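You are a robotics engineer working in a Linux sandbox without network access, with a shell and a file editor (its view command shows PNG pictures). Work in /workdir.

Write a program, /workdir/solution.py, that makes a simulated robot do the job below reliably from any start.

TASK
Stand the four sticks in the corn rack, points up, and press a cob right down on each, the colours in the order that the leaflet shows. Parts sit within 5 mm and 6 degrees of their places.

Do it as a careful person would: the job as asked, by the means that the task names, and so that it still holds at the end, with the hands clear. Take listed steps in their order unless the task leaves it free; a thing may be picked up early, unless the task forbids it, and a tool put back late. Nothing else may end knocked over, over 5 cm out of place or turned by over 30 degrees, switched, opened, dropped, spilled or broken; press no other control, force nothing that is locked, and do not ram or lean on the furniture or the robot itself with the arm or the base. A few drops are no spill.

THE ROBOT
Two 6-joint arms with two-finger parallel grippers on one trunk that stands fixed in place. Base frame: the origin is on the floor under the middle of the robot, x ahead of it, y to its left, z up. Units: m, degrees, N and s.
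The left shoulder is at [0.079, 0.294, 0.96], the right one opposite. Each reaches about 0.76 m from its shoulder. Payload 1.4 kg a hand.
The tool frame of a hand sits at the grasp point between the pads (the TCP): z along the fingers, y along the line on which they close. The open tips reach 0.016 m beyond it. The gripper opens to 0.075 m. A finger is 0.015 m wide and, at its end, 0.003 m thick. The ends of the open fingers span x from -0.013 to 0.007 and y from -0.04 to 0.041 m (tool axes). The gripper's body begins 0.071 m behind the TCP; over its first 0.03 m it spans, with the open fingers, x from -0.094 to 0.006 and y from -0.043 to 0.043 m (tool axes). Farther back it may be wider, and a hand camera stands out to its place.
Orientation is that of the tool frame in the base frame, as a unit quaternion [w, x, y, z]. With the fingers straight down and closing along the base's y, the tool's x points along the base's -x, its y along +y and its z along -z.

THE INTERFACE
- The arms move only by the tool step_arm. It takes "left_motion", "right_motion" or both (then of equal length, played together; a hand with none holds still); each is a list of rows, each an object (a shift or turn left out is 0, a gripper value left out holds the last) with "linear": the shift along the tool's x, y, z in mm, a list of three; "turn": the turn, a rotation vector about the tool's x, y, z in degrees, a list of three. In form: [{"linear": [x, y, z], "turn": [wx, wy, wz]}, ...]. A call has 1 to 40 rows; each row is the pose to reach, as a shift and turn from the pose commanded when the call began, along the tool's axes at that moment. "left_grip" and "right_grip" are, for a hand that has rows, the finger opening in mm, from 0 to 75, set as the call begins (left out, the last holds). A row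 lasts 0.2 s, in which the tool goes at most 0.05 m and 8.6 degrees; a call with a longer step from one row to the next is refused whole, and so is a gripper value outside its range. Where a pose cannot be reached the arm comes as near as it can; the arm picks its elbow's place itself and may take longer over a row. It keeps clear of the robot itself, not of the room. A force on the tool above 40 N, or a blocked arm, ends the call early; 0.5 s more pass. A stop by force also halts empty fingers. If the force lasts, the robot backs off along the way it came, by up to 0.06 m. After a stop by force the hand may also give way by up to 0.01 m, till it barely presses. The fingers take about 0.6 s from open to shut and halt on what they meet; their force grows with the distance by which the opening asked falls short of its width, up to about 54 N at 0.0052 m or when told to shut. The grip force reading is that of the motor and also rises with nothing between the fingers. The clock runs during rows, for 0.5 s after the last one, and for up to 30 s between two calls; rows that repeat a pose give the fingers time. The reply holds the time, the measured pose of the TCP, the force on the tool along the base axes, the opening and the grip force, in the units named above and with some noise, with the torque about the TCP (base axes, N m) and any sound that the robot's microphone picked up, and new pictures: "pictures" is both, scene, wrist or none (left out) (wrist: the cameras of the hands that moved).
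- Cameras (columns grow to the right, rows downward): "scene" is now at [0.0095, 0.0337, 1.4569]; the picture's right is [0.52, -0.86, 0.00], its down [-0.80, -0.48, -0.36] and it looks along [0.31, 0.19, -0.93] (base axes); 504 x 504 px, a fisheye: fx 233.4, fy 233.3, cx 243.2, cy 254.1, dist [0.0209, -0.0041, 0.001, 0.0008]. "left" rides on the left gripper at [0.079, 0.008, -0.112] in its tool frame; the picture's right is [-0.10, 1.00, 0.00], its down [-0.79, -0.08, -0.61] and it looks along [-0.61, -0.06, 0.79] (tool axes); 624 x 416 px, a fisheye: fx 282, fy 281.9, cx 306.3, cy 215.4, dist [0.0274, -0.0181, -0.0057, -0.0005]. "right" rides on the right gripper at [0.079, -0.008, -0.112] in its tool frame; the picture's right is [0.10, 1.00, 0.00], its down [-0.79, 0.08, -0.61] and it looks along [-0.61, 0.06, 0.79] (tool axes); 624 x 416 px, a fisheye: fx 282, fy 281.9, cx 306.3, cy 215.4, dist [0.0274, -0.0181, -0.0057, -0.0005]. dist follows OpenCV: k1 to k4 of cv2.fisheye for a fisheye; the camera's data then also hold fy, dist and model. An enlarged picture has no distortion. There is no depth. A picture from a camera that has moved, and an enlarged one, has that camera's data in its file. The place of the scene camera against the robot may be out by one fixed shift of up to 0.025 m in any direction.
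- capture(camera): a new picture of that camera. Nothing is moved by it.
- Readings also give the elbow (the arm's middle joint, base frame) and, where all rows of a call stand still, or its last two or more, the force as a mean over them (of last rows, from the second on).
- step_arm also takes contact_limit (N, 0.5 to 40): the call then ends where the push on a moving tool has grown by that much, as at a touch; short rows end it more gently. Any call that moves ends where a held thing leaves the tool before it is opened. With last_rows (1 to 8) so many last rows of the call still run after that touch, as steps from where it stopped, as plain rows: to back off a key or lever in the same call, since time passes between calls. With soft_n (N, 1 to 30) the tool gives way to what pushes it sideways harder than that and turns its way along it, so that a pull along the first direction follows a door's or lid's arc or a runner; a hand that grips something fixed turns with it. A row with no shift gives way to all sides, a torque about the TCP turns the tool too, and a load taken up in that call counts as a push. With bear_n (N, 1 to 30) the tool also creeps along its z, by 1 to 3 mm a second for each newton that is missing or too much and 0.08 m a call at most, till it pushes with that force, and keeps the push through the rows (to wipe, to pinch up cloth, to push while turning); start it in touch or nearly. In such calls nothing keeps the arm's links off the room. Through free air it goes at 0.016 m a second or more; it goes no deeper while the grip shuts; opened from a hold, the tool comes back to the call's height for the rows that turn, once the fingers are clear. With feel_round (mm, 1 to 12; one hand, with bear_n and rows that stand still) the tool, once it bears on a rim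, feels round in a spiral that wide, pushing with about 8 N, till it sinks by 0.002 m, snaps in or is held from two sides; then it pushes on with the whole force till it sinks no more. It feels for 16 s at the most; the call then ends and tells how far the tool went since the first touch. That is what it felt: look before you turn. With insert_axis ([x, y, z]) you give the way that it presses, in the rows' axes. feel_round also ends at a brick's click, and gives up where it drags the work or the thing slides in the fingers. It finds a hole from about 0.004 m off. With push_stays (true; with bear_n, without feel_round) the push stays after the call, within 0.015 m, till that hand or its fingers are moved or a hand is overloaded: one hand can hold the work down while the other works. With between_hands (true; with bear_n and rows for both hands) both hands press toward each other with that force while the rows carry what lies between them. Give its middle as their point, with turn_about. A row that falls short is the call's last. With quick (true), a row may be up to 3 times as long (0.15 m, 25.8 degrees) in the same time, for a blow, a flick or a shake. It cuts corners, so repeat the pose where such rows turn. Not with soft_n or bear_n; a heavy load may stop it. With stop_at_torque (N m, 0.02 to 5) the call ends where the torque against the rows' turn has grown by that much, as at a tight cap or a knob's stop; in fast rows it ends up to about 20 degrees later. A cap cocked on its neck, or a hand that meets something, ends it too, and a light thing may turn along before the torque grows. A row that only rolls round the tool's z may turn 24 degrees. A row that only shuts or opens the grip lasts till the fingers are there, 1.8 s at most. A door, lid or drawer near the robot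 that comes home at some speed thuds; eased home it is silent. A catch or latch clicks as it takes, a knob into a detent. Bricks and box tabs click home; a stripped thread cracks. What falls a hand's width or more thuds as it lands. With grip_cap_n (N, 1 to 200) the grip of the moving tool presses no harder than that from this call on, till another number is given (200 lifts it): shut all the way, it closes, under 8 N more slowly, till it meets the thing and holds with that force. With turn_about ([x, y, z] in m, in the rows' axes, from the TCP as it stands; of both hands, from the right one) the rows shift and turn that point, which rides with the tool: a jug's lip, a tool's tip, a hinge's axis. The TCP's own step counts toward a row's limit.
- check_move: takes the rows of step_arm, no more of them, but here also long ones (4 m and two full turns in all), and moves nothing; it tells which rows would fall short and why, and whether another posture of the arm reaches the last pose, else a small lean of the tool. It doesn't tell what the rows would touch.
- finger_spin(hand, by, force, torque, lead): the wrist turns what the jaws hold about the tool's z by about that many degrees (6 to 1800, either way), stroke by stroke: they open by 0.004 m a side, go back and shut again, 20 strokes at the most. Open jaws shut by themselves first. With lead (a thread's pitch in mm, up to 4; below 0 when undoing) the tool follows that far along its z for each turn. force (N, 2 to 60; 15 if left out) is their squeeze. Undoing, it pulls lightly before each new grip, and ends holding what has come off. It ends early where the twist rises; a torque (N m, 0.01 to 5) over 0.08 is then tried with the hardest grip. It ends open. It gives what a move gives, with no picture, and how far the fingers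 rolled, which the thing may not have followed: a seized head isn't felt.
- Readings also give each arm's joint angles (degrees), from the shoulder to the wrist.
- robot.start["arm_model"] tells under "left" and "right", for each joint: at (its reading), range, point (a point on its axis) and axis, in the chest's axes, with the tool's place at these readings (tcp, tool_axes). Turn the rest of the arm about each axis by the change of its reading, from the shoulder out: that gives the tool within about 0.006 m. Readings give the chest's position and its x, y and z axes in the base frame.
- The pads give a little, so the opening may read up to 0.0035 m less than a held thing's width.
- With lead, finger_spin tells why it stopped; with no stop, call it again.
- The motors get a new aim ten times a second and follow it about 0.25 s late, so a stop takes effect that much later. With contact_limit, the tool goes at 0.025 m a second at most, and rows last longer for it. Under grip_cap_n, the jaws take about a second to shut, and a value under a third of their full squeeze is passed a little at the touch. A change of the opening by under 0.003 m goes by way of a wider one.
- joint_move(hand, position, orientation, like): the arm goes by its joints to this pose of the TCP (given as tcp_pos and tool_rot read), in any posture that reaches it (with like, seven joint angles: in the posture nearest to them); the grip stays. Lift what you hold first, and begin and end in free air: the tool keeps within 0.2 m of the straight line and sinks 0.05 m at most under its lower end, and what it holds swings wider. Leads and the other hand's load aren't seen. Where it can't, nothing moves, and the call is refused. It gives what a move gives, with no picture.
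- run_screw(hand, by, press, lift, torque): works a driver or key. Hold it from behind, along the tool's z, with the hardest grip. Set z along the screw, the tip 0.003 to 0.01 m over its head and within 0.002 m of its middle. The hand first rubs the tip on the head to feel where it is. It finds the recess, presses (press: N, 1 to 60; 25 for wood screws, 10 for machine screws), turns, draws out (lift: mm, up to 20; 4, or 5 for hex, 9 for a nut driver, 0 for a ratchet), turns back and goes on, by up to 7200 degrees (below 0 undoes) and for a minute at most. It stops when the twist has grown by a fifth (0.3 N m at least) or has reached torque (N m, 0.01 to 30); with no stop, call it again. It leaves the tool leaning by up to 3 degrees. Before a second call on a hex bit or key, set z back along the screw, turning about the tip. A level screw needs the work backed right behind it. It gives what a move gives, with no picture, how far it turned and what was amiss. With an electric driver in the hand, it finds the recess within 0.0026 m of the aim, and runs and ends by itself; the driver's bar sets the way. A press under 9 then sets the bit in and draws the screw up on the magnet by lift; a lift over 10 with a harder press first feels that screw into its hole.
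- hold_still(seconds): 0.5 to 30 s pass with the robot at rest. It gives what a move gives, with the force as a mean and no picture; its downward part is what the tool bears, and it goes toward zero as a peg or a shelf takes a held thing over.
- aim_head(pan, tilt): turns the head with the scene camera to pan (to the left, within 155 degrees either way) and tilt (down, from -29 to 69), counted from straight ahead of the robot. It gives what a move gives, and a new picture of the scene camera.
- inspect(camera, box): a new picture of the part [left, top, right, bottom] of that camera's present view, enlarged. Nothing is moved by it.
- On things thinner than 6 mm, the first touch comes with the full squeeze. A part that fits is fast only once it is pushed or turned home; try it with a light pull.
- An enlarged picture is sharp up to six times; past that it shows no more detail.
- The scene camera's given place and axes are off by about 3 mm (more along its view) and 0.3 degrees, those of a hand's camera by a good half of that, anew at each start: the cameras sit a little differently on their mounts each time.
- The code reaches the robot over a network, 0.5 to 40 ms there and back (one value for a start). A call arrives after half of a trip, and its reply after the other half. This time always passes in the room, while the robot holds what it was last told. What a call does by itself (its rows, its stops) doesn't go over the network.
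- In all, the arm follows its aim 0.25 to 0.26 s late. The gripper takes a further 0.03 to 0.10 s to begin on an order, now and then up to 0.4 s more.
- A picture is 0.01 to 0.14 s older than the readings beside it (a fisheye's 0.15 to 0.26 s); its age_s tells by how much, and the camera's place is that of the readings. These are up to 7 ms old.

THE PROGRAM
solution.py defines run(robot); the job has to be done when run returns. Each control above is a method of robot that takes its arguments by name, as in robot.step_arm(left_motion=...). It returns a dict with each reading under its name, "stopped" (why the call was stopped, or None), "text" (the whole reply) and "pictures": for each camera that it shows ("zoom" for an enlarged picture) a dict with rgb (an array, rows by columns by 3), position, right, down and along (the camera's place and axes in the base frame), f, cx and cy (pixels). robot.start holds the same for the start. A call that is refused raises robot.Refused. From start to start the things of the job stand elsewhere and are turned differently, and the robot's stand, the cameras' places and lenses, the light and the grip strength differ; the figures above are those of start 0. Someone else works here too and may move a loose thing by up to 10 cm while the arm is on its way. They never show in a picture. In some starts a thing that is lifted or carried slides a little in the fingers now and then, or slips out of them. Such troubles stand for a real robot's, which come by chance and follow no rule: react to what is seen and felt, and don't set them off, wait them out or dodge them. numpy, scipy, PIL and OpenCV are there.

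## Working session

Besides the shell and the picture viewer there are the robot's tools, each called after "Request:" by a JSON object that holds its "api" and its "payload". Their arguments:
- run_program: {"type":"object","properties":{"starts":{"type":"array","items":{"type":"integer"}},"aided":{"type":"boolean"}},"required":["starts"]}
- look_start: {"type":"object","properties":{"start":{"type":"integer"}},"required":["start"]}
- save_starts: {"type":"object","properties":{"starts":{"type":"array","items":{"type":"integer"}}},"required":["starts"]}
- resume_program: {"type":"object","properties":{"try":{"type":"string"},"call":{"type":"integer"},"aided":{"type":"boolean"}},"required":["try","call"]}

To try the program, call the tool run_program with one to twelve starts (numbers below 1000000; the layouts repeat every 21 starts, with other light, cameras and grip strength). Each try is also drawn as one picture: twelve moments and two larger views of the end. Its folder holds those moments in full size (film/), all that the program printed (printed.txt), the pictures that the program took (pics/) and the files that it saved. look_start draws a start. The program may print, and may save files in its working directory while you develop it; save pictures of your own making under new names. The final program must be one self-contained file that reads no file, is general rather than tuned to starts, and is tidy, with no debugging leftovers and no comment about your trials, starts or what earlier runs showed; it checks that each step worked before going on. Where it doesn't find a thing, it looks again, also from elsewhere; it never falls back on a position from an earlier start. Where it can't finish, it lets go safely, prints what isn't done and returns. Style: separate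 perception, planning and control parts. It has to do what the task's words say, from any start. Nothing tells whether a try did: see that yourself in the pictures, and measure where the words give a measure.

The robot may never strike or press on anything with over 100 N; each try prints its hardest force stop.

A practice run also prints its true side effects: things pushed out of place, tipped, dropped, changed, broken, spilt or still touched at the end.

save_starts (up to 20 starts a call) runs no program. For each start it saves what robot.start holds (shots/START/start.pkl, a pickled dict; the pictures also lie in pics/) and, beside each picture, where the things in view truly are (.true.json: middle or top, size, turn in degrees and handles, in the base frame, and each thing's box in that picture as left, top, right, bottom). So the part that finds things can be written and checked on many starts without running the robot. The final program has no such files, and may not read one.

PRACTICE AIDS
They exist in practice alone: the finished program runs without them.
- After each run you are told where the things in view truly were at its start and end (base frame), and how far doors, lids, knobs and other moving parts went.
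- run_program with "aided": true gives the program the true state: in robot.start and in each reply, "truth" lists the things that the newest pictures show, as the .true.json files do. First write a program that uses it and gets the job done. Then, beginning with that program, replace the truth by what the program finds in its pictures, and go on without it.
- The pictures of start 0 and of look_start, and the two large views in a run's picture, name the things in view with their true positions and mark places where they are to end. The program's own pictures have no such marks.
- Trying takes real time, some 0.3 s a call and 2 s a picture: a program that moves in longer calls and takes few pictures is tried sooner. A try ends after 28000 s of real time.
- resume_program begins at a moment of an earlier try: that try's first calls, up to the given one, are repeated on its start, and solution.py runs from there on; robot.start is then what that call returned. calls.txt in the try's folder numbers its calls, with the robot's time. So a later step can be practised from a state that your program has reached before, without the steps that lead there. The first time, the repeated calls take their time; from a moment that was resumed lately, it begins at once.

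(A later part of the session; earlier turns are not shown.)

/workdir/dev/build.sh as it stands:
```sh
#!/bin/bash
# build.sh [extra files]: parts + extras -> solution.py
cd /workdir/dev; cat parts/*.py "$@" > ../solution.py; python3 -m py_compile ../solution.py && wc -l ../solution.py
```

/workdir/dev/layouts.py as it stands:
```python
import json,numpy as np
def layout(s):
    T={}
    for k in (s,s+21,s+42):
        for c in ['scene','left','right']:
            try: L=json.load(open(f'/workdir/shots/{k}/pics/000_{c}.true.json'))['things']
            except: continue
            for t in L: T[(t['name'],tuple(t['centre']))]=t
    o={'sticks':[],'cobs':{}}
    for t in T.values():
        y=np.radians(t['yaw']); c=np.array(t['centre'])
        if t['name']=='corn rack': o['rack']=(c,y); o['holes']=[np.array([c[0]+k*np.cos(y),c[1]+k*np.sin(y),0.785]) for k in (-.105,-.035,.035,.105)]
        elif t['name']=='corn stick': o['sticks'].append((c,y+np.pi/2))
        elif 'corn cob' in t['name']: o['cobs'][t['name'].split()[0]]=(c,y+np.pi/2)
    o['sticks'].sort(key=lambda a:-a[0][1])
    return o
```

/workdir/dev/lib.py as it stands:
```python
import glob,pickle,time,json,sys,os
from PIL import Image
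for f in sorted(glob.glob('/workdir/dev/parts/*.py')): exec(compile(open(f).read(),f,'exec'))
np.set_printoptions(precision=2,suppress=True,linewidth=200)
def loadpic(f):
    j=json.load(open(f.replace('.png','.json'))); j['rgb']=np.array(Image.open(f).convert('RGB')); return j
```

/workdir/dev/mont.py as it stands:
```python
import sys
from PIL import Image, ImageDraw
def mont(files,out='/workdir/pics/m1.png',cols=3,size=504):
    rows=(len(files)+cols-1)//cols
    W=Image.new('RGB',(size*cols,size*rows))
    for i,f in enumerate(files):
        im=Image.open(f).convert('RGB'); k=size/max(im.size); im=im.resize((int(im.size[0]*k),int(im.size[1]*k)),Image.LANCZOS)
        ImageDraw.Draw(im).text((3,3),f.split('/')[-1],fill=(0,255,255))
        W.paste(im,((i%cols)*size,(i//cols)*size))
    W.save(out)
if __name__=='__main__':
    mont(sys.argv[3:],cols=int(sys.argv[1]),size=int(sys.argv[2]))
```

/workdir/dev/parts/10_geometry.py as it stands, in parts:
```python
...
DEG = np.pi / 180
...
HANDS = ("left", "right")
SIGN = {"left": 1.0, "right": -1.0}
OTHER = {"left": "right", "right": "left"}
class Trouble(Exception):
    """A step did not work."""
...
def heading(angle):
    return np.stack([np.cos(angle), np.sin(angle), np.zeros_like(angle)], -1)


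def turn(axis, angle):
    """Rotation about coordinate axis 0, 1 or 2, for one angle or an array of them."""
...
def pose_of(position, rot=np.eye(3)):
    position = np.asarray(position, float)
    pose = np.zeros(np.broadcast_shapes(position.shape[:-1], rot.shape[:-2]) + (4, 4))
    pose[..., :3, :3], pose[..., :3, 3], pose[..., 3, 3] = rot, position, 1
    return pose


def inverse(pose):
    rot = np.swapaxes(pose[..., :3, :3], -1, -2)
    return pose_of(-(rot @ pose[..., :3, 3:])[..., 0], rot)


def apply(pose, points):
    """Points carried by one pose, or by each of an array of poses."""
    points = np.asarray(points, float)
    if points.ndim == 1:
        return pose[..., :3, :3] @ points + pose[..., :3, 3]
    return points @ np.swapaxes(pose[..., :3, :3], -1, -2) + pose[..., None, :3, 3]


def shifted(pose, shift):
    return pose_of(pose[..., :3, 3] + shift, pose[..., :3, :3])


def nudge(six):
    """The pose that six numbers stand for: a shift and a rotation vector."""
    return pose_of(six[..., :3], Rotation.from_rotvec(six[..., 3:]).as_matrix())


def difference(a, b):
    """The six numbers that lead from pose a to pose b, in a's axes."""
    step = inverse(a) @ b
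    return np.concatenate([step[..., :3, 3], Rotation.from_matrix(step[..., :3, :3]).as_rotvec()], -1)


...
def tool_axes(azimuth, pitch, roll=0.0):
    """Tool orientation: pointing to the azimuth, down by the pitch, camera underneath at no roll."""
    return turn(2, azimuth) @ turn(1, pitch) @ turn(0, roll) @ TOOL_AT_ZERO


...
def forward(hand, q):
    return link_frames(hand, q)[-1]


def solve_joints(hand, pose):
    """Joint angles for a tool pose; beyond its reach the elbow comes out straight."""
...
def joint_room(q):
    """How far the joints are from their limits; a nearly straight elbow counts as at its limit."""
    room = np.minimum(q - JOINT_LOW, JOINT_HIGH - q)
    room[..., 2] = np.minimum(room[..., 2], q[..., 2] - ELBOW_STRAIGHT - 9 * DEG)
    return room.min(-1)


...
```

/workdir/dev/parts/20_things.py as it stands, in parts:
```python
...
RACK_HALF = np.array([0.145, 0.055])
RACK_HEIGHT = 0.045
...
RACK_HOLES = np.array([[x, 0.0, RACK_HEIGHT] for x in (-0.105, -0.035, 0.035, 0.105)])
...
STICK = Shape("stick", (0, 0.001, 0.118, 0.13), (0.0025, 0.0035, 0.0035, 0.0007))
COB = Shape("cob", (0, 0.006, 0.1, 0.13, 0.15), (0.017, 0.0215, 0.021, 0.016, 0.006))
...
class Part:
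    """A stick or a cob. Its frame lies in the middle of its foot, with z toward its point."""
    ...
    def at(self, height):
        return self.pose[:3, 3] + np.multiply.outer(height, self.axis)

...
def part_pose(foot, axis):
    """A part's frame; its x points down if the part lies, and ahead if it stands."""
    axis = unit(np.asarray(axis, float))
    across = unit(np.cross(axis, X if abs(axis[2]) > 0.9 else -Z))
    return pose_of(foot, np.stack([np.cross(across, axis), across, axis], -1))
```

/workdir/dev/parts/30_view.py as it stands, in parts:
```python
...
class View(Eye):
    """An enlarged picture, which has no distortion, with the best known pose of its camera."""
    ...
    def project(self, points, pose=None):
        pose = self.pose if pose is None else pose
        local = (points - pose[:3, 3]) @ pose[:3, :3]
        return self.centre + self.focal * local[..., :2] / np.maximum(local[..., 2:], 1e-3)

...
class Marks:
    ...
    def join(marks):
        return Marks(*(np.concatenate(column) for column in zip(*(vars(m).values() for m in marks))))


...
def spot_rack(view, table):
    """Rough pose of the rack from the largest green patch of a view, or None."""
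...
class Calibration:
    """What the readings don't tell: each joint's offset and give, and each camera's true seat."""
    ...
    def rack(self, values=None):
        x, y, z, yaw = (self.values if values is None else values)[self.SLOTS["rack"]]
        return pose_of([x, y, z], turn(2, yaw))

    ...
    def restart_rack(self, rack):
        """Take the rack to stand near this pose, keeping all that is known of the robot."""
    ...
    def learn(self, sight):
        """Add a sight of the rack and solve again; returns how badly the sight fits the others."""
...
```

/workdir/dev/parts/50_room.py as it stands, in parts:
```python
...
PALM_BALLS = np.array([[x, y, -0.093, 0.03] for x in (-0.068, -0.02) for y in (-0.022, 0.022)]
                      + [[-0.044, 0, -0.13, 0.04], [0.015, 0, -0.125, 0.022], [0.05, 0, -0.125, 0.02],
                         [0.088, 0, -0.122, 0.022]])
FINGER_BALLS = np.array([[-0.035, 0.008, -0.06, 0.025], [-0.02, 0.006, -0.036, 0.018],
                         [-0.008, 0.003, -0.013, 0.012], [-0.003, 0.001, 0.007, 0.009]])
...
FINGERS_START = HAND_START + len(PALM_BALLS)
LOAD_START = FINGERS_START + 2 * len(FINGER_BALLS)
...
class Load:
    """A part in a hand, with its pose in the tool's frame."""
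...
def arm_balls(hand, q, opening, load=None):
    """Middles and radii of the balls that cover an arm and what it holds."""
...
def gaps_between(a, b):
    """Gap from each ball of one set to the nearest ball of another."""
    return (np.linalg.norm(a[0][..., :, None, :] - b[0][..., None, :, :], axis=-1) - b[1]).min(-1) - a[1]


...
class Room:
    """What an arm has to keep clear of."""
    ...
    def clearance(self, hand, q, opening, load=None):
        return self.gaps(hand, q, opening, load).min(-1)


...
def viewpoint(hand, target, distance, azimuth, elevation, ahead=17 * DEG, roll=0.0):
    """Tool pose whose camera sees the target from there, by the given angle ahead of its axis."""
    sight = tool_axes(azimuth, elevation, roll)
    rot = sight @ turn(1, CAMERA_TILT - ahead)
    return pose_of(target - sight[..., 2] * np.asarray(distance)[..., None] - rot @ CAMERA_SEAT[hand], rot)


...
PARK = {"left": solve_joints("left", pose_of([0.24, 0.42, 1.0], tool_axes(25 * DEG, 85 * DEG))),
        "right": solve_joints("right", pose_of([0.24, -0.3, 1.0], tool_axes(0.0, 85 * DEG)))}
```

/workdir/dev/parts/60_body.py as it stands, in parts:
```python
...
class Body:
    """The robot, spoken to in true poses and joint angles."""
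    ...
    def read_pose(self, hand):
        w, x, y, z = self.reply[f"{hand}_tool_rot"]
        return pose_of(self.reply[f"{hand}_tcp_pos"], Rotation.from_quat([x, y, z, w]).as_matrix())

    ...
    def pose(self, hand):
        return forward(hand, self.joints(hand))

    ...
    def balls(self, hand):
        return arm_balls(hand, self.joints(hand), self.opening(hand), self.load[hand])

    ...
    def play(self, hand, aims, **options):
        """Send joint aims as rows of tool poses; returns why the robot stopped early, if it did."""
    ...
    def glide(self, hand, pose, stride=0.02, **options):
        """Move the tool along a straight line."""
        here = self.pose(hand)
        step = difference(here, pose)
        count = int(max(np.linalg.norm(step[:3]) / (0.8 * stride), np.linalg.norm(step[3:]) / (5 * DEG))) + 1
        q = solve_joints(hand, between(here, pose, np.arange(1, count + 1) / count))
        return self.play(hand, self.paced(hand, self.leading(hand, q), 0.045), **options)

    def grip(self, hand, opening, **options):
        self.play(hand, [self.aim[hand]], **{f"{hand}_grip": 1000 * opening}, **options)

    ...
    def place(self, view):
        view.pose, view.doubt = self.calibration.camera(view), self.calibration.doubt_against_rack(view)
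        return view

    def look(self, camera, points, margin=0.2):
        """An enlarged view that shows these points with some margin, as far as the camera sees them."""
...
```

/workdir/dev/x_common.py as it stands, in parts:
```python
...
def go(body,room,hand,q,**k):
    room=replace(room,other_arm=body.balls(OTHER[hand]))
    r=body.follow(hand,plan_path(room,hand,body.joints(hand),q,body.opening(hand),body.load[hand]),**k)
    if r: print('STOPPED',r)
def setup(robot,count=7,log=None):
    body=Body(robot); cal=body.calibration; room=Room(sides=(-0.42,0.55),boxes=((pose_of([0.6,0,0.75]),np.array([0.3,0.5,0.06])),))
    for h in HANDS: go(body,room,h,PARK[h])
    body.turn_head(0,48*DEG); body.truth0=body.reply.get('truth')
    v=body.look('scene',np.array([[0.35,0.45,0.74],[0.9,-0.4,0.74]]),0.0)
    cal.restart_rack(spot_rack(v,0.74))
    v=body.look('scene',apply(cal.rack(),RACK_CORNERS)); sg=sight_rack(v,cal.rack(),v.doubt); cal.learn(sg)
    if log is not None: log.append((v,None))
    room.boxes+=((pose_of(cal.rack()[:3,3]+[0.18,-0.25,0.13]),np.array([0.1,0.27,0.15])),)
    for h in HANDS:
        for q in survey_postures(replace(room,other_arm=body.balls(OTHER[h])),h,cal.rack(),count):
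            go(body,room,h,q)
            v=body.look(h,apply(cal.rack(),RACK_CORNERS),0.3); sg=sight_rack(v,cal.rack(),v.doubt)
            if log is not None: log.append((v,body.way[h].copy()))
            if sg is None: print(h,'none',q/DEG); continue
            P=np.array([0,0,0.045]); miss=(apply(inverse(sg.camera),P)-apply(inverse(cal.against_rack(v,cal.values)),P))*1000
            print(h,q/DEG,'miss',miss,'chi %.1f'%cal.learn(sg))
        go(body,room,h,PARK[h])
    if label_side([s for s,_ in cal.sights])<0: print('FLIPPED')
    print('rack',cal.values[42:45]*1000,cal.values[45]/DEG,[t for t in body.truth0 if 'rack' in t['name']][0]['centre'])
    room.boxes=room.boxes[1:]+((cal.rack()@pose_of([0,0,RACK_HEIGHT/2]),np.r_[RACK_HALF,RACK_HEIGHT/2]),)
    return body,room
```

View /workdir/pics/m1.png

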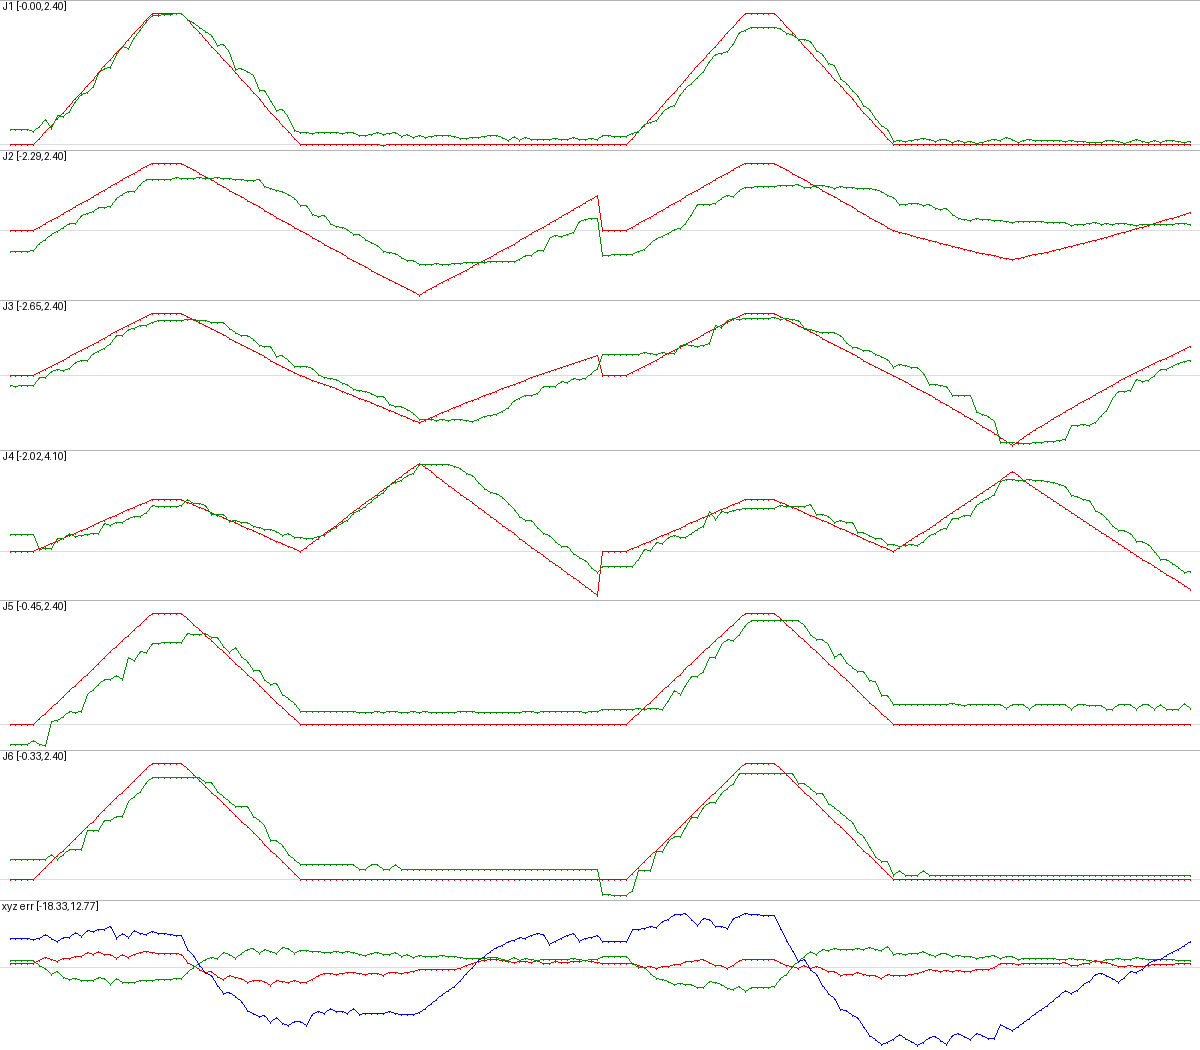

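```bash
cd /workdir/dev; cat > parts/55_grips.py <<'E'
# ======================================================================================
# Planning: grips and hand-overs
# ======================================================================================

@dataclass(frozen=True)
class Handling:
    """How a kind of part is taken and set in."""
    opening: float          # of the fingers, before they take it
    pick_depth: float       # how far the tool point goes past the axis of a lying part
    pick_heights: tuple     # distances from the foot at which it may be picked up...
    hold_heights: tuple     # ... or held in the air
    spacing: float          # between two hands on it
    travel: float           # from where it hovers down to its place


HANDLING = {
    STICK: Handling(0.028, -0.007, (0.047, 0.056, 0.065, 0.074, 0.083),
                    (0.02, 0.035, 0.05, 0.065, 0.08, 0.09, 0.1, 0.108), 0.034, 0.045),
    COB: Handling(0.068, 0.0, (0.045, 0.06, 0.075, 0.09), (0.03, 0.045, 0.06, 0.075, 0.09, 0.1), 0.04, 0.07)}
STAND_OFF = 0.06            # a hand comes to a part in a straight line from this far


def grip_pose(height, lean, spin=0.0, depth=0.0, flip=0.0):
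    """Tool pose in a part's frame; with a positive lean the fingers point toward the foot."""
    height, lean, spin, flip = np.broadcast_arrays(height, lean, spin, flip)
    rot = tool_axes(spin, lean, flip)
    return pose_of(np.multiply.outer(height, Z) + depth * rot[..., 2], rot)


def backed(pose, distance):
    return pose @ pose_of(-distance * Z)


def held_height(seat):
    return inverse(seat)[..., 2, 3]


def comfort(room, hand, poses, opening, load=None):
    """How well an arm takes these poses: 1 with room to spare, below 0 if it cannot."""
    q = solve_joints(hand, poses)
    score = np.minimum(joint_room(q) / (10 * DEG), 1)
    reached = score > 0
    if reached.any():
        gaps = room.gaps(hand, q[reached], opening, load)
        gaps[:, FINGERS_START:LOAD_START] += 0.012      # the fingers are meant to come close
        score[reached] = np.minimum(score[reached], (gaps[:, :LOAD_START].min(-1) - 0.004) / 0.016)
    return score


def combinations(*choices):
    return [grid.ravel() for grid in np.meshgrid(*choices, indexing="ij")]


def best_placing(room, hand, seats, shape, goal):
    """For each seat of a part in the hand, the best tool pose to bring it to its goal, with a score."""
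    spins = pose_of(np.zeros(3), turn(2, np.arange(0, 360, 6) * DEG))
    poses = goal @ spins @ inverse(seats)[:, None]
    handling = HANDLING[shape]
    score = np.minimum(comfort(room, hand, poses, handling.opening),
                       comfort(room, hand, shifted(poses, handling.travel * Z), handling.opening))
    score = np.minimum(score, 0.5 + comfort(room, hand, backed(poses, 0.04), handling.opening))
    ranking = score - 0.3 * np.abs(solve_joints(hand, poses)[..., 4])
    best = np.arange(len(seats)), ranking.argmax(1)
    return poses[best], score[best]


def final_grips(room, shape, goal):
    """The grips (score, hand, height, lean) with which a part can be set in, the best first."""
    heights, leans = combinations(HANDLING[shape].hold_heights, np.arange(0, 41, 4) * DEG)
    grips = []
    for hand in HANDS:
        _, scores = best_placing(room, hand, inverse(grip_pose(heights, leans)), shape, goal)
        merits = scores - 0.5 * np.abs(leans - 26 * DEG) - 8 * np.abs(heights - 0.08)
        grips += [(merit, hand, height, lean) for merit, score, height, lean in zip(merits, scores, heights, leans)
                  if score > 0]
    return sorted(grips, reverse=True)


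def next_grip(finals, shape, hand, height):
    """The other hand's grip (merit, height, lean) that leads best from this one to setting the part in."""
    handling = HANDLING[shape]
    options = [(-np.inf, None, None)]
    for merit, final_hand, final_height, lean in finals:
        if final_hand != hand and abs(final_height - height) >= handling.spacing:
            options.append((merit - 0.4, final_height, lean))
        for middle in handling.hold_heights if final_hand == hand else ():
            spacing = min(abs(middle - height), abs(middle - final_height))
            if spacing >= handling.spacing:
                options.append((merit - 0.9 - 2 * abs(middle - shape.length / 2), middle, 0.0))
    return max(options, key=lambda option: option[0])


def plan_pick(room, part, goal, finals, placing_room):
    """The hand and the grip, in the part's frame, that serve best to pick a part up for its goal."""
    shape, handling = part.shape, HANDLING[part.shape]
    heights, leans, spins, flips = combinations(handling.pick_heights, np.arange(-48, 37, 6) * DEG,
                                                np.array([0, -10, 10]) * DEG, (0, np.pi))
    grips = grip_pose(heights, leans, spins, handling.pick_depth, flips)
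    best = (-np.inf, None, None)
    for hand in HANDS:
        score = np.minimum(comfort(room, hand, part.pose @ grips, handling.opening),
                           comfort(room, hand, backed(part.pose @ grips, STAND_OFF), handling.opening))
        usable = np.flatnonzero(score > 0)
        if not len(usable):
            continue
        onward = {height: next_grip(finals, shape, hand, height)[0] for height in handling.pick_heights}
        _, direct = best_placing(placing_room, hand, inverse(grips[usable]), shape, goal)
        merit = (score[usable] - 0.4 * np.abs(leans[usable]) - 2 * np.abs(spins[usable])
                 + np.maximum([onward[height] for height in heights[usable]], np.where(direct > 0.5, direct, -np.inf)))
        if merit.max() > best[0]:
            best = (merit.max(), hand, grips[usable[merit.argmax()]])
    if best[1] is None:
        raise Trouble(f"the {part} is out of reach")
    return best[1:]


def plan_meeting(room, giver, load, height, lean, place):
    """Joints of the giver, and the taker's grip in the part's frame, for a hand-over near a place."""
    taker, shape = OTHER[giver], load.part.shape
    opening = HANDLING[shape].opening + 0.007
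    random = np.random.default_rng(2)
    n = 30000
    rot = tool_axes(-SIGN[giver] * random.uniform(-10, 100, n) * DEG, random.uniform(0, 90, n) * DEG,
                    random.uniform(-100, 100, n) * DEG)
    give = pose_of(place + random.normal(0, [0.04, 0.04, 0.03], (n, 3)), rot)
    grips = grip_pose(height, lean, random.uniform(-np.pi, np.pi, n))
    take = give @ load.seat @ grips
    q_give, q_take = solve_joints(giver, give), solve_joints(taker, take)
    spare = np.min([joint_room(q) for q in (q_give, q_take, solve_joints(giver, backed(give, STAND_OFF)),
                                            solve_joints(taker, backed(take, STAND_OFF)))], 0)
    chosen = np.flatnonzero(spare > 10 * DEG)[:1500]
    if len(chosen):
        give, take, q_give, q_take = give[chosen], take[chosen], q_give[chosen], q_take[chosen]
        hands = gaps_between(arm_balls(giver, q_give, opening), arm_balls(taker, q_take, opening))
        hands[:, FINGERS_START:] += 0.012
        gap = np.min([hands.min(-1), room.clearance(giver, q_give, opening, load) - 0.01,
                      room.clearance(taker, q_take, opening) - 0.01], 0)
        merit = (np.minimum(gap, 0.02) / 0.02 + np.minimum(spare[chosen], 25 * DEG)
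                 - 3 * np.linalg.norm(give[:, :3, 3] - place, axis=1)
                 - 0.1 * (np.abs(q_give[:, 4:]).sum(1) + np.abs(q_take[:, 4:]).sum(1))
                 - 0.3 * np.abs(np.sum(give[:, :3, 1] * take[:, :3, 1], 1)))
        best = np.argmax(np.where(gap > 0.003, merit, -np.inf))
        if gap[best] > 0.003:
            return q_give[best], grips[chosen[best]]
    raise Trouble(f"no way to pass the {load.part} to the {taker} hand")


E
cat > t_plan.py <<'E'
exec(open('/workdir/dev/lib.py').read())
from layouts import layout
DEPTH=0.03
for s in map(int,sys.argv[1:]):
    L=layout(s); rack=pose_of([*L['rack'][0][:2],0.74],turn(2,L['rack'][1]))
    cobs={k:Part(COB,part_pose(c-0.075*heading(a),heading(a)),k) for k,(c,a) in L['cobs'].items()}
    sticks=[Part(STICK,part_pose(c-0.065*heading(a),heading(a))) for c,a in L['sticks']]
    parts=list(cobs.values())+sticks
    boxes=((rack@pose_of([0,0,RACK_HEIGHT/2]),np.r_[RACK_HALF,RACK_HEIGHT/2]),)
    out=[]; t=time.time()
    for i,p in enumerate(sticks+[cobs[k] for k in ('yellow','purple','white','red')]):
        goal=part_pose(apply(rack,RACK_HOLES[i%4])+(-DEPTH if i<4 else 0.04)*Z,Z)
        room=Room(sides=(-0.42,0.55),boxes=boxes,parts=[a for a in parts if a is not p]); proom=replace(room,parts=[a for a in room.parts if i<4 or a is not sticks[i-4]])
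        fin=final_grips(proom,p.shape,goal)
        try:
            h,g=plan_pick(room,p,goal,fin,proom); txt=f'{h[0]}{held_height(inverse(g))*1000:.0f}/{np.arcsin(-g[2,2])/DEG:.0f}'
            for k in range(3):
                sc=best_placing(proom,h,inverse(g)[None],p.shape,goal)[1][0]
                m,ht,ln=next_grip(fin,p.shape,h,held_height(inverse(g)))
                if sc>0.5 or (k and sc>0): txt+=f'({sc:.1f})'; break
                q,g=plan_meeting(room,h,Load(p,inverse(g)),ht,ln,np.array([0.45,0.0,0.92])); h=OTHER[h]; txt+=f'>{h[0]}{ht*1000:.0f}/{ln/DEG:.0f}'
        except Trouble as e: txt=str(e)
        out.append(txt); p.pose=goal
    print(s,'%.0fs'%(time.time()-t),' | '.join(out))
E
python3 t_plan.py 7 6 3 9 10 18
```

```text
7 6s r47/-0>l90/28(1.0) | r47/-0>l90/28(1.0) | r47/-0>l90/28(1.0) | r47/-0>l90/28(1.0) | l75/-0(1.0) | l90/-0(1.0) | l90/-0(1.0) | l75/-0(0.8)
6 4s r47/-0>l90/28(1.0) | r47/-0>l90/28(1.0) | r47/-0>l90/28(1.0) | r56/-0>l108/12(1.0) | l90/-12(1.0) | l90/-6(0.8) | l45/-12>r90/20(1.0) | l90/-6(0.7)
3 4s r46/-6>l90/28(1.0) | r46/-6>l90/24(1.0) | r46/-6>l108/20(0.9) | r73/-12>l35/0>r100/16(1.0) | r45/-42>l90/24(1.0) | l90/-6(0.8) | r45/-42>l90/4(0.8) | l45/-6>r90/8(1.0)
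9 7s r55/-6>l108/16(1.0) | r73/-6>l35/0>r90/20(1.0) | r82/-6>l35/0>r80/28(1.0) | r74/-0>l35/0>r80/28(1.0) | r45/-18>l90/12(1.0) | l45/-6>r90/12(1.0) | l45/-42>r90/16(1.0) | l45/-12>r90/20(1.0)
10 5s r47/-0>l90/28(1.0) | r46/-6>l90/28(1.0) | r64/-6>l108/16(0.9) | r82/-12>l35/0>r80/28(1.0) | r45/-12>l90/28(1.0) | l75/-0(0.8) | r90/-12(0.9) | l45/-0>r90/28(1.0)
18 5s r46/-6>l90/28(1.0) | r46/-6>l90/28(1.0) | r46/-6>l100/20(1.0) | r73/-12>l35/0>r100/16(1.0) | l75/-12>r30/0>l75/28(1.0) | l75/-6(0.8) | l45/-12>r90/0(0.9) | l45/-6>r90/8(1.0)
```

```bash
cd /workdir/dev; python3 - <<'E'
s=open('x_common.py').read()
s=s.replace("cal.restart_rack(spot_rack(v,0.74))","""cal.restart_rack(spot_rack(v,0.74))
    if tight:
        t=[t for t in body.truth0 if 'rack' in t['name']][0]; cal.restart_rack(pose_of([*t['centre'][:2],0.74],turn(2,t['yaw']*DEG)))
        for k in (42,43,44): cal.prior[k,k]=0.0005**2""").replace("count=7,log=None","count=7,log=None,tight=False")
s=s.replace("print(h,q/DEG,'miss',miss,'chi %.1f'%cal.learn(sg))","chi=cal.learn(sg)\n            if chi>25: print(h,q/DEG,'miss',miss,'chi %.1f'%chi)")
s+='''
SHOTS=[]
def pack(v): return dict(camera=v.camera,joints=v.joints,pose=v.pose,doubt=v.doubt,pic=dict(rgb=v.raw.astype(np.uint8),f=v.focal,cx=v.centre[0],cy=v.centre[1],position=v.read_pose[:3,3],right=v.read_pose[:3,0],down=v.read_pose[:3,1],along=v.read_pose[:3,2]))
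def shot(body,cam,part,tag,extra=()):
    pts=np.array([part.at(0),part.at(part.shape.length),*extra])
    v=body.look(cam,pts,0.25); body.seen=body.robot.last_zoom.get('truth',[])
    t=min([t for t in body.seen if part.shape.name in t['name'] and 'corn' in t['name']] or [None],key=lambda t:0 if t is None else np.linalg.norm(t['centre']-part.middle))
    SHOTS.append(dict(pack(v),tag=tag,part=part.pose.copy(),shape=part.shape.name,colour=part.colour,truth=t,tools={h:body.pose(h) for h in HANDS},open={h:body.opening(h) for h in HANDS},rack=body.calibration.rack()))
    if t: print(tag,cam,'truth-model',(t['centre']-part.middle)*1000,'tilt',t['tilt'],'z',t['centre'][2])
    return t
class Spy:
    def __init__(s,r): s.r=r; s.start=r.start; s.Refused=r.Refused
    def __getattr__(s,n):
        def f(**k):
            o=getattr(s.r,n)(**k)
            if n=='inspect': s.last_zoom=o
            if o.get('stopped'): print('  stopped:',o['stopped'])
            return o
        return f
def save(body,name,**more):
    pickle.dump(SHOTS,open('shots.pkl','wb'))
    c=body.calibration
    pickle.dump(dict(values=c.values,cov=c.covariance,aim=body.aim,way=body.way,lenses=body.lenses,mounts=body.mounts,truth0=body.truth0,**more),open(name+'.pkl','wb'))
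    print('saved',name,'at',body.reply['time_s'])
def restore(robot,path):
    d=pickle.load(open(path,'rb')); b=Body.__new__(Body); b.robot,b.reply=robot,robot.start; b.calibration=Calibration()
    b.calibration.values,b.calibration.covariance=d['values'],d['cov']; b.load=dict.fromkeys(HANDS)
    for k in ('aim','way','lenses','mounts','truth0'): setattr(b,k,d[k])
    return b,d
def true_parts(body):
    P=[]
    for t in body.truth0:
        sh=STICK if t['name']=='corn stick' else COB if 'corn cob' in t['name'] else None
        if sh: a=heading((t['yaw']+90)*DEG); P.append(Part(sh,part_pose(np.array(t['centre'])+[0,0,0.0005]-a*sh.length/2,a),t['name'].split()[0] if sh is COB else ''))
    return P
def creep(body,h,T,tol=0.001,n=10):
    for it in range(n):
        e=difference(body.pose(h),T)
        if np.linalg.norm(e[:3])<tol and np.linalg.norm(e[3:])<0.8*DEG: break
        body.play(h,[solve_joints(h,forward(h,body.aim[h])@nudge(0.8*e))])
    return it,difference(body.pose(h),T)[:3]*1000
def upd(body,h):
    L=body.load[h]; L.part.pose=body.pose(h)@L.seat; return L.part
def fix(body,h,t):
    p=upd(body,h); p.pose=shifted(p.pose,t['centre']-p.middle); body.load[h].seat=inverse(body.pose(h))@p.pose
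def helper_view(body,room,h,target,az0):
    room=replace(room,other_arm=body.balls(OTHER[h])); rng=np.random.default_rng(0); n=2000
    az=az0+rng.uniform(30,100,n)*DEG*(1 if h=='right' else -1); d=rng.uniform(0.2,0.45,n); el=rng.uniform(10,50,n)*DEG
    q=solve_joints(h,viewpoint(h,target,d,az,el)); ok=(joint_room(q)>4*DEG)&(room.clearance(h,q,0.075)>0.03)
    k=np.argmin(np.where(ok,d+0.2*el+0.2*np.abs(np.abs(az-az0)-80*DEG),9)); print('helper',ok.sum(),d[k],el[k]/DEG,(az[k]-az0)/DEG); return q[k]
def x_pick(body,room,part,h,g):
    H=HANDLING[part.shape]; T=part.pose@g
    body.grip(h,0.075); go(body,room,h,solve_joints(h,backed(T,STAND_OFF))); shot(body,h,part,'prepick')
    body.grip(h,H.opening); body.glide(h,backed(T,0.01)); print('creep',creep(body,h,T,0.002)); shot(body,h,part,'atpick')
    body.grip(h,0.0); print('closed',body.opening(h),body.reply[h+'_grasp_force'])
    body.load[h]=Load(part,inverse(body.pose(h))@part.pose); body.glide(h,shifted(T,0.07*Z)); fix(body,h,shot(body,h,upd(body,h),'lifted'))
def x_pass(body,room,h,height,lean):
    o=OTHER[h]; part=body.load[h].part; H=HANDLING[part.shape]
    q,g=plan_meeting(room,h,body.load[h],height,lean,np.array([0.45,0.0,0.92])); go(body,room,h,q); upd(body,h)
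    body.grip(o,0.075); go(body,room,o,solve_joints(o,backed(part.pose@g,STAND_OFF)))
    shot(body,h,part,'giver'); fix(body,h,shot(body,o,part,'taker')); body.look('scene',np.array([part.middle]),0)
    body.grip(o,H.opening+0.007); T=part.pose@g; body.glide(o,T); print('creep',creep(body,o,T,0.0015))
    body.grip(o,0.0); print('closed',body.opening(o),body.reply[o+'_grasp_force'],body.reply[o+'_force'],body.reply[h+'_force']); body.look('scene',np.array([part.middle]),0)
    body.load[o]=Load(upd(body,h),inverse(body.pose(o))@part.pose); body.load[h]=None
    body.grip(h,H.opening+0.007); body.glide(h,backed(body.pose(h),STAND_OFF)); body.grip(h,0.075); print('held',body.opening(o))
    shot(body,o,upd(body,o),'taken'); fix(body,o,shot(body,h,part,'given'))
'''
open('x_common.py','w').write(s)
E
cat > x7.py <<'E'
def run(robot):
    robot=Spy(robot); body,room=setup(robot,6,tight=True); rack=body.calibration.rack()
    parts=true_parts(body); part=max([p for p in parts if p.shape is STICK],key=lambda p:p.middle[1]); room.parts=[p for p in parts if p is not part]
    hole=apply(rack,RACK_HOLES[0]); goal=part_pose(hole-0.03*Z,Z); fin=final_grips(room,STICK,goal)
    h,g=plan_pick(room,part,goal,fin,room); x_pick(body,room,part,h,g)
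    _,ht,ln=next_grip(fin,STICK,h,held_height(body.load[h].seat)); x_pass(body,room,h,ht,ln); o,h=h,OTHER[h]
    T=best_placing(room,h,body.load[h].seat[None],STICK,goal)[0][0]
    go(body,room,o,PARK[o]); go(body,room,h,solve_joints(h,shifted(T,0.05*Z)))
    go(body,room,o,helper_view(body,room,o,hole+0.05*Z,np.arctan2(T[1,2],T[0,2])))
    print(creep(body,h,shifted(T,0.04*Z))); shot(body,h,upd(body,h),'hover',[hole]); fix(body,h,shot(body,o,part,'hover',[hole])); shot(body,'scene',part,'hover',[hole])
    save(body,'hover',seat=body.load[h].seat,h=h)
E
./build.sh x_common.py x7.py
```

```text
1131 ../solution.py
```

Request:
{"api": "run_program", "payload": {"starts": [7], "aided": true}}

```text
start 7: the program ran to its end; ended at 134 s after 93 calls; force stops 0; side effects: corn stick0 is still touched; picture: runs/012_start7/film.png
truly, at the start (base frame, m): corn rack middle [0.582, 0.124, 0.762], turned -84.0 degrees; corn stick middle [0.408, -0.084, 0.759], turned -72.0 degrees; corn stick middle [0.419, -0.116, 0.759], turned -72.0 degrees; corn stick middle [0.429, -0.149, 0.759], turned -72.0 degrees; corn stick middle [0.439, -0.181, 0.759], turned -72.0 degrees; yellow corn cob middle [0.396, 0.182, 0.765], turned -89.0 degrees; purple corn cob middle [0.394, 0.336, 0.765], turned -89.0 degrees; white corn cob middle [0.397, 0.105, 0.765], turned -89.0 degrees; red corn cob middle [0.395, 0.259, 0.765], turned -89.0 degrees; cob tray middle [0.395, 0.221, 0.747], turned -89.0 degrees; stick rest middle [0.421, -0.133, 0.748], turned -72.0 degrees
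truly, at the end (base frame, m): corn rack middle [0.582, 0.124, 0.762], turned -84.0 degrees; corn stick middle [0.569, 0.226, 0.859], turned -76.0 degrees; corn stick middle [0.419, -0.116, 0.759], turned -72.0 degrees; corn stick middle [0.429, -0.149, 0.759], turned -72.0 degrees; corn stick middle [0.439, -0.181, 0.759], turned -72.0 degrees; yellow corn cob middle [0.396, 0.182, 0.765], turned -89.0 degrees; purple corn cob middle [0.394, 0.336, 0.765], turned -89.0 degrees; white corn cob middle [0.397, 0.105, 0.765], turned -89.0 degrees; red corn cob middle [0.395, 0.259, 0.765], turned -89.0 degrees; cob tray middle [0.395, 0.221, 0.747], turned -89.0 degrees; stick rest middle [0.421, -0.133, 0.748], turned -72.0 degrees
rack [580.38 124.07 739.55] -84.38667879596643 [0.582, 0.124, 0.762]
prepick right truth-model [ 0.  -0.  -0.5] tilt 90 z 0.759
creep (2, array([0.02, 1.35, 1.24]))
atpick right truth-model [ 0.  -0.  -0.5] tilt 90 z 0.759
closed 0.0056 53.2
lifted right truth-model [ 1.14 -0.3  -1.47] tilt 90 z 0.827
giver right truth-model [ 1.34  0.04 -7.93] tilt 14 z 0.948
taker left truth-model [ 0.34  0.04 -7.93] tilt 14 z 0.948
creep (2, array([-1.31, -0.22, -0.69]))
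closed 0.0055 53.3 [-5.3, 2.8, 1.5] [3.4, -0.5, -1.9]
held 0.0055
taken left truth-model [ 1.76 -0.79  0.08] tilt 15 z 0.939
given right truth-model [ 1.76 -0.79  0.08] tilt 15 z 0.939
helper 388 0.2361923053705094 11.34993034824837 81.1120416345282
(7, array([-0.27,  0.39, -0.42]))
hover left truth-model [-0.81 -2.06 -0.08] tilt 1 z 0.859
hover right truth-model [-0.81 -2.06 -0.08] tilt 1 z 0.859
hover scene truth-model [0. 0. 0.] tilt 1 z 0.859
saved hover at 133.8
```

```bash
cd /workdir/dev; python3 mont.py 4 400 $(ls ../runs/012_start7/pics/*zoom.png | tail -12); tail -4 ../runs/012_start7/calls.txt | cut -c1-200
```

```text
90 132.7 s inspect
91 133.8 s hold_still
92 133.8 s inspect
93 133.9 s inspect
```

View /workdir/pics/m1.png

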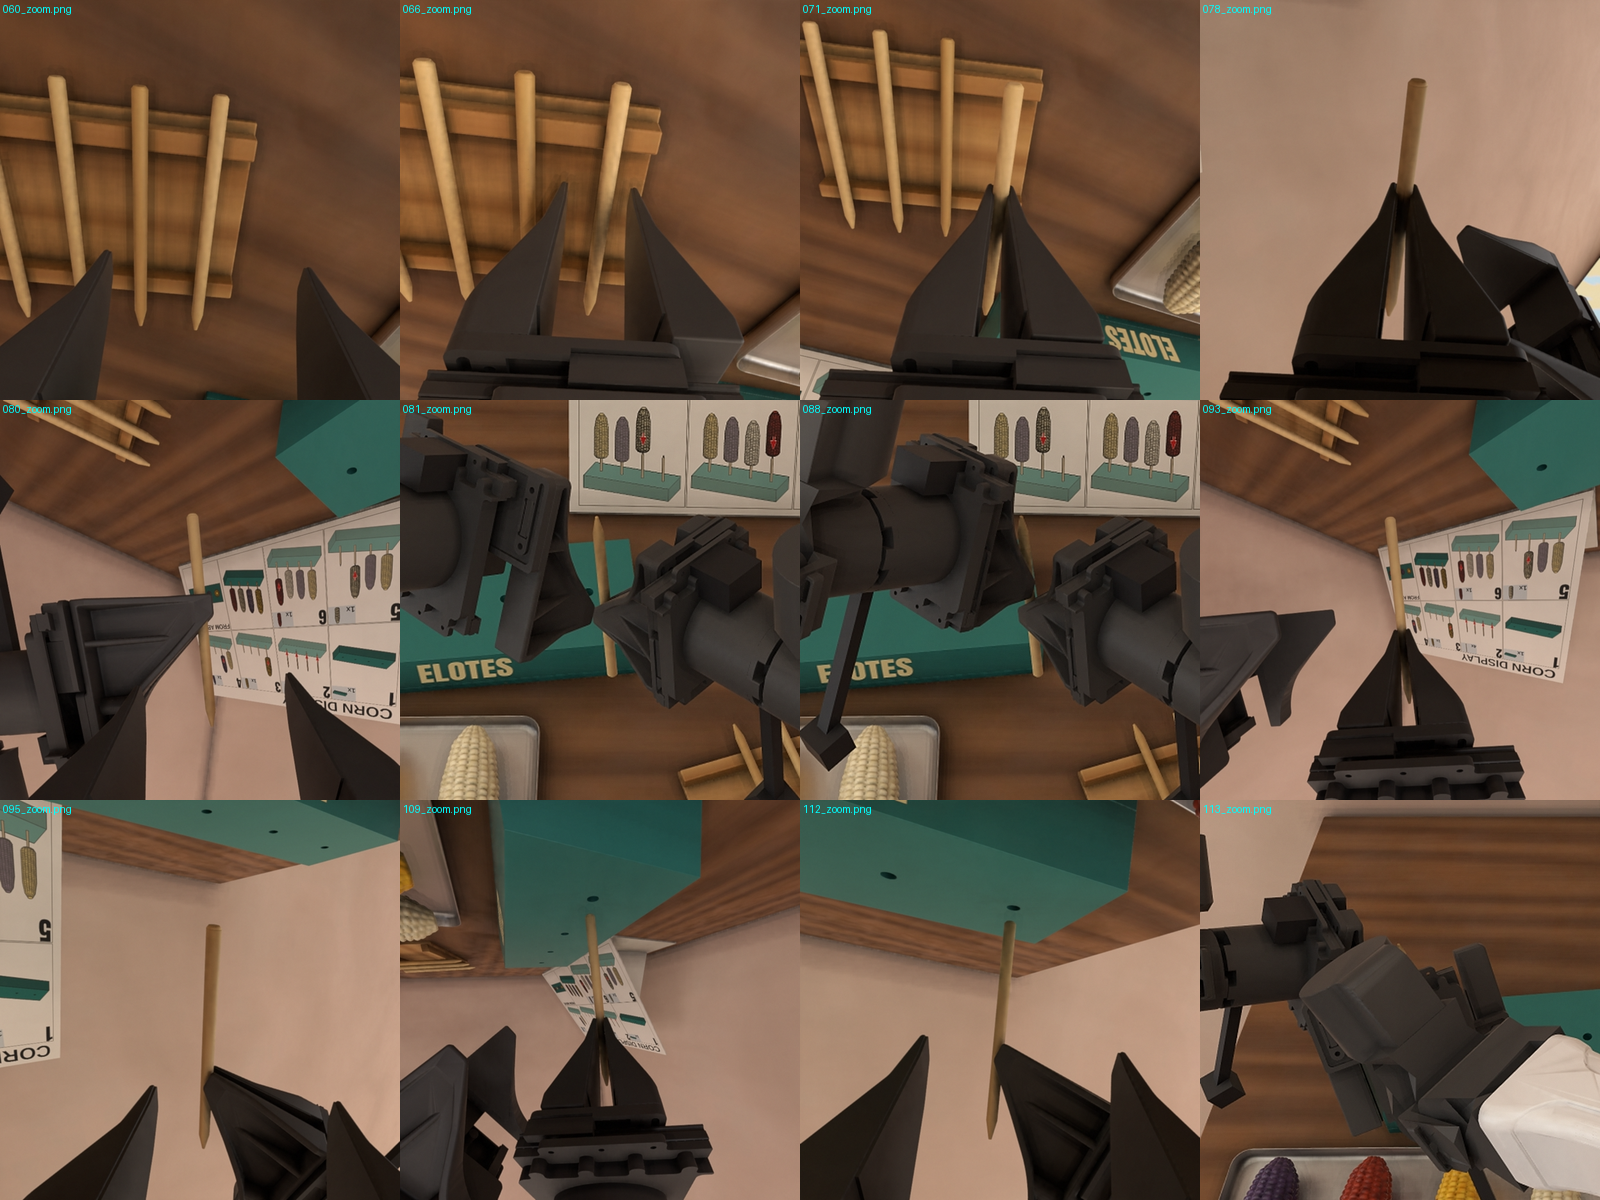

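```bash
cd /workdir/dev; cat > ov.py <<'E'
exec(open('/workdir/dev/lib.py').read())
def mkview(s):
    v=View(s['camera'],s['pic'],s['joints']); v.pose=s['pose']; v.doubt=s['doubt']; return v
def draw_pts(im,px,col,r=1):
    for p in px:
        if np.all(np.abs(p)<3000): cv2.circle(im,tuple(int(round(a*8)) for a in p),int(r*8),col,1,cv2.LINE_AA,3)
def sheet(ims,cols,size=None,out='/workdir/pics/m1.png'):
    size=size or 1600//cols; rows=(len(ims)+cols-1)//cols; W=np.zeros((rows*size,cols*size,3),np.uint8)
    for i,im in enumerate(ims):
        k=size/max(im.shape[:2]); im=cv2.resize(im,None,fx=k,fy=k,interpolation=cv2.INTER_AREA); W[i//cols*size:i//cols*size+im.shape[0],i%cols*size:i%cols*size+im.shape[1]]=im[:size,:size]
    Image.fromarray(W).save(out)
E
python3 - <<'E'
exec(open('/workdir/dev/ov.py').read())
S=pickle.load(open('../runs/012_start7/shots.pkl','rb')); ims=[]
d=pickle.load(open('../runs/012_start7/hover.pkl','rb')); print(d['seat']*[1,1,1,1000]); print(inverse(d['seat'])[:3,3]*1000)
for k in (0,18): print(d['values'][k:k+12]/DEG,d['values'][k+12:k+15]*1000,d['values'][k+15:k+18]/DEG)
for s in S:
    if (s['tag'],s['camera']) not in (('taker','left'),('given','right'),('hover','right')): continue
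    v=mkview(s); im=v.raw.astype(np.uint8).copy()
    draw_pts(im,v.project(apply(s['part'],np.outer(np.linspace(0,.13,14),Z))),(255,0,0),2)
    for h in HANDS:
        f=FINGER_BALLS+[0,s['open'][h]/2,0,0]; B=np.concatenate([PALM_BALLS,f,f*[1,-1,1,1]]); P=apply(s['tools'][h],B[:,:3])
        if h!=v.camera:
            for p,b in zip(P,B): draw_pts(im,[v.project(p)],(0,255,255),b[3]*v.focal/np.linalg.norm(p-v.eye))
        draw_pts(im,[v.project(s['tools'][h][:3,3])],(255,255,0),4)
    ims.append(im)
sheet(ims,3,530)
E
```

```text
[[  -0.01    0.41   -0.91   70.64]
 [   1.      0.06    0.02   -0.81]
 [   0.07   -0.91   -0.41   52.23]
 [   0.      0.      0.   1000.  ]]
[-2.41 18.52 85.85]
[-0.27  1.27 -1.96  2.89  1.56  0.56  0.   -0.05  0.08  0.24 -0.02  0.  ] [ 0.09 -1.21  3.41] [-0.13  0.04  0.04]
[-1.06  1.32 -1.61  3.2   1.38 -4.06  0.   -0.01  0.09  0.29  0.27  0.  ] [-1.89 -1.   -0.18] [-0.01  0.13  0.15]
```

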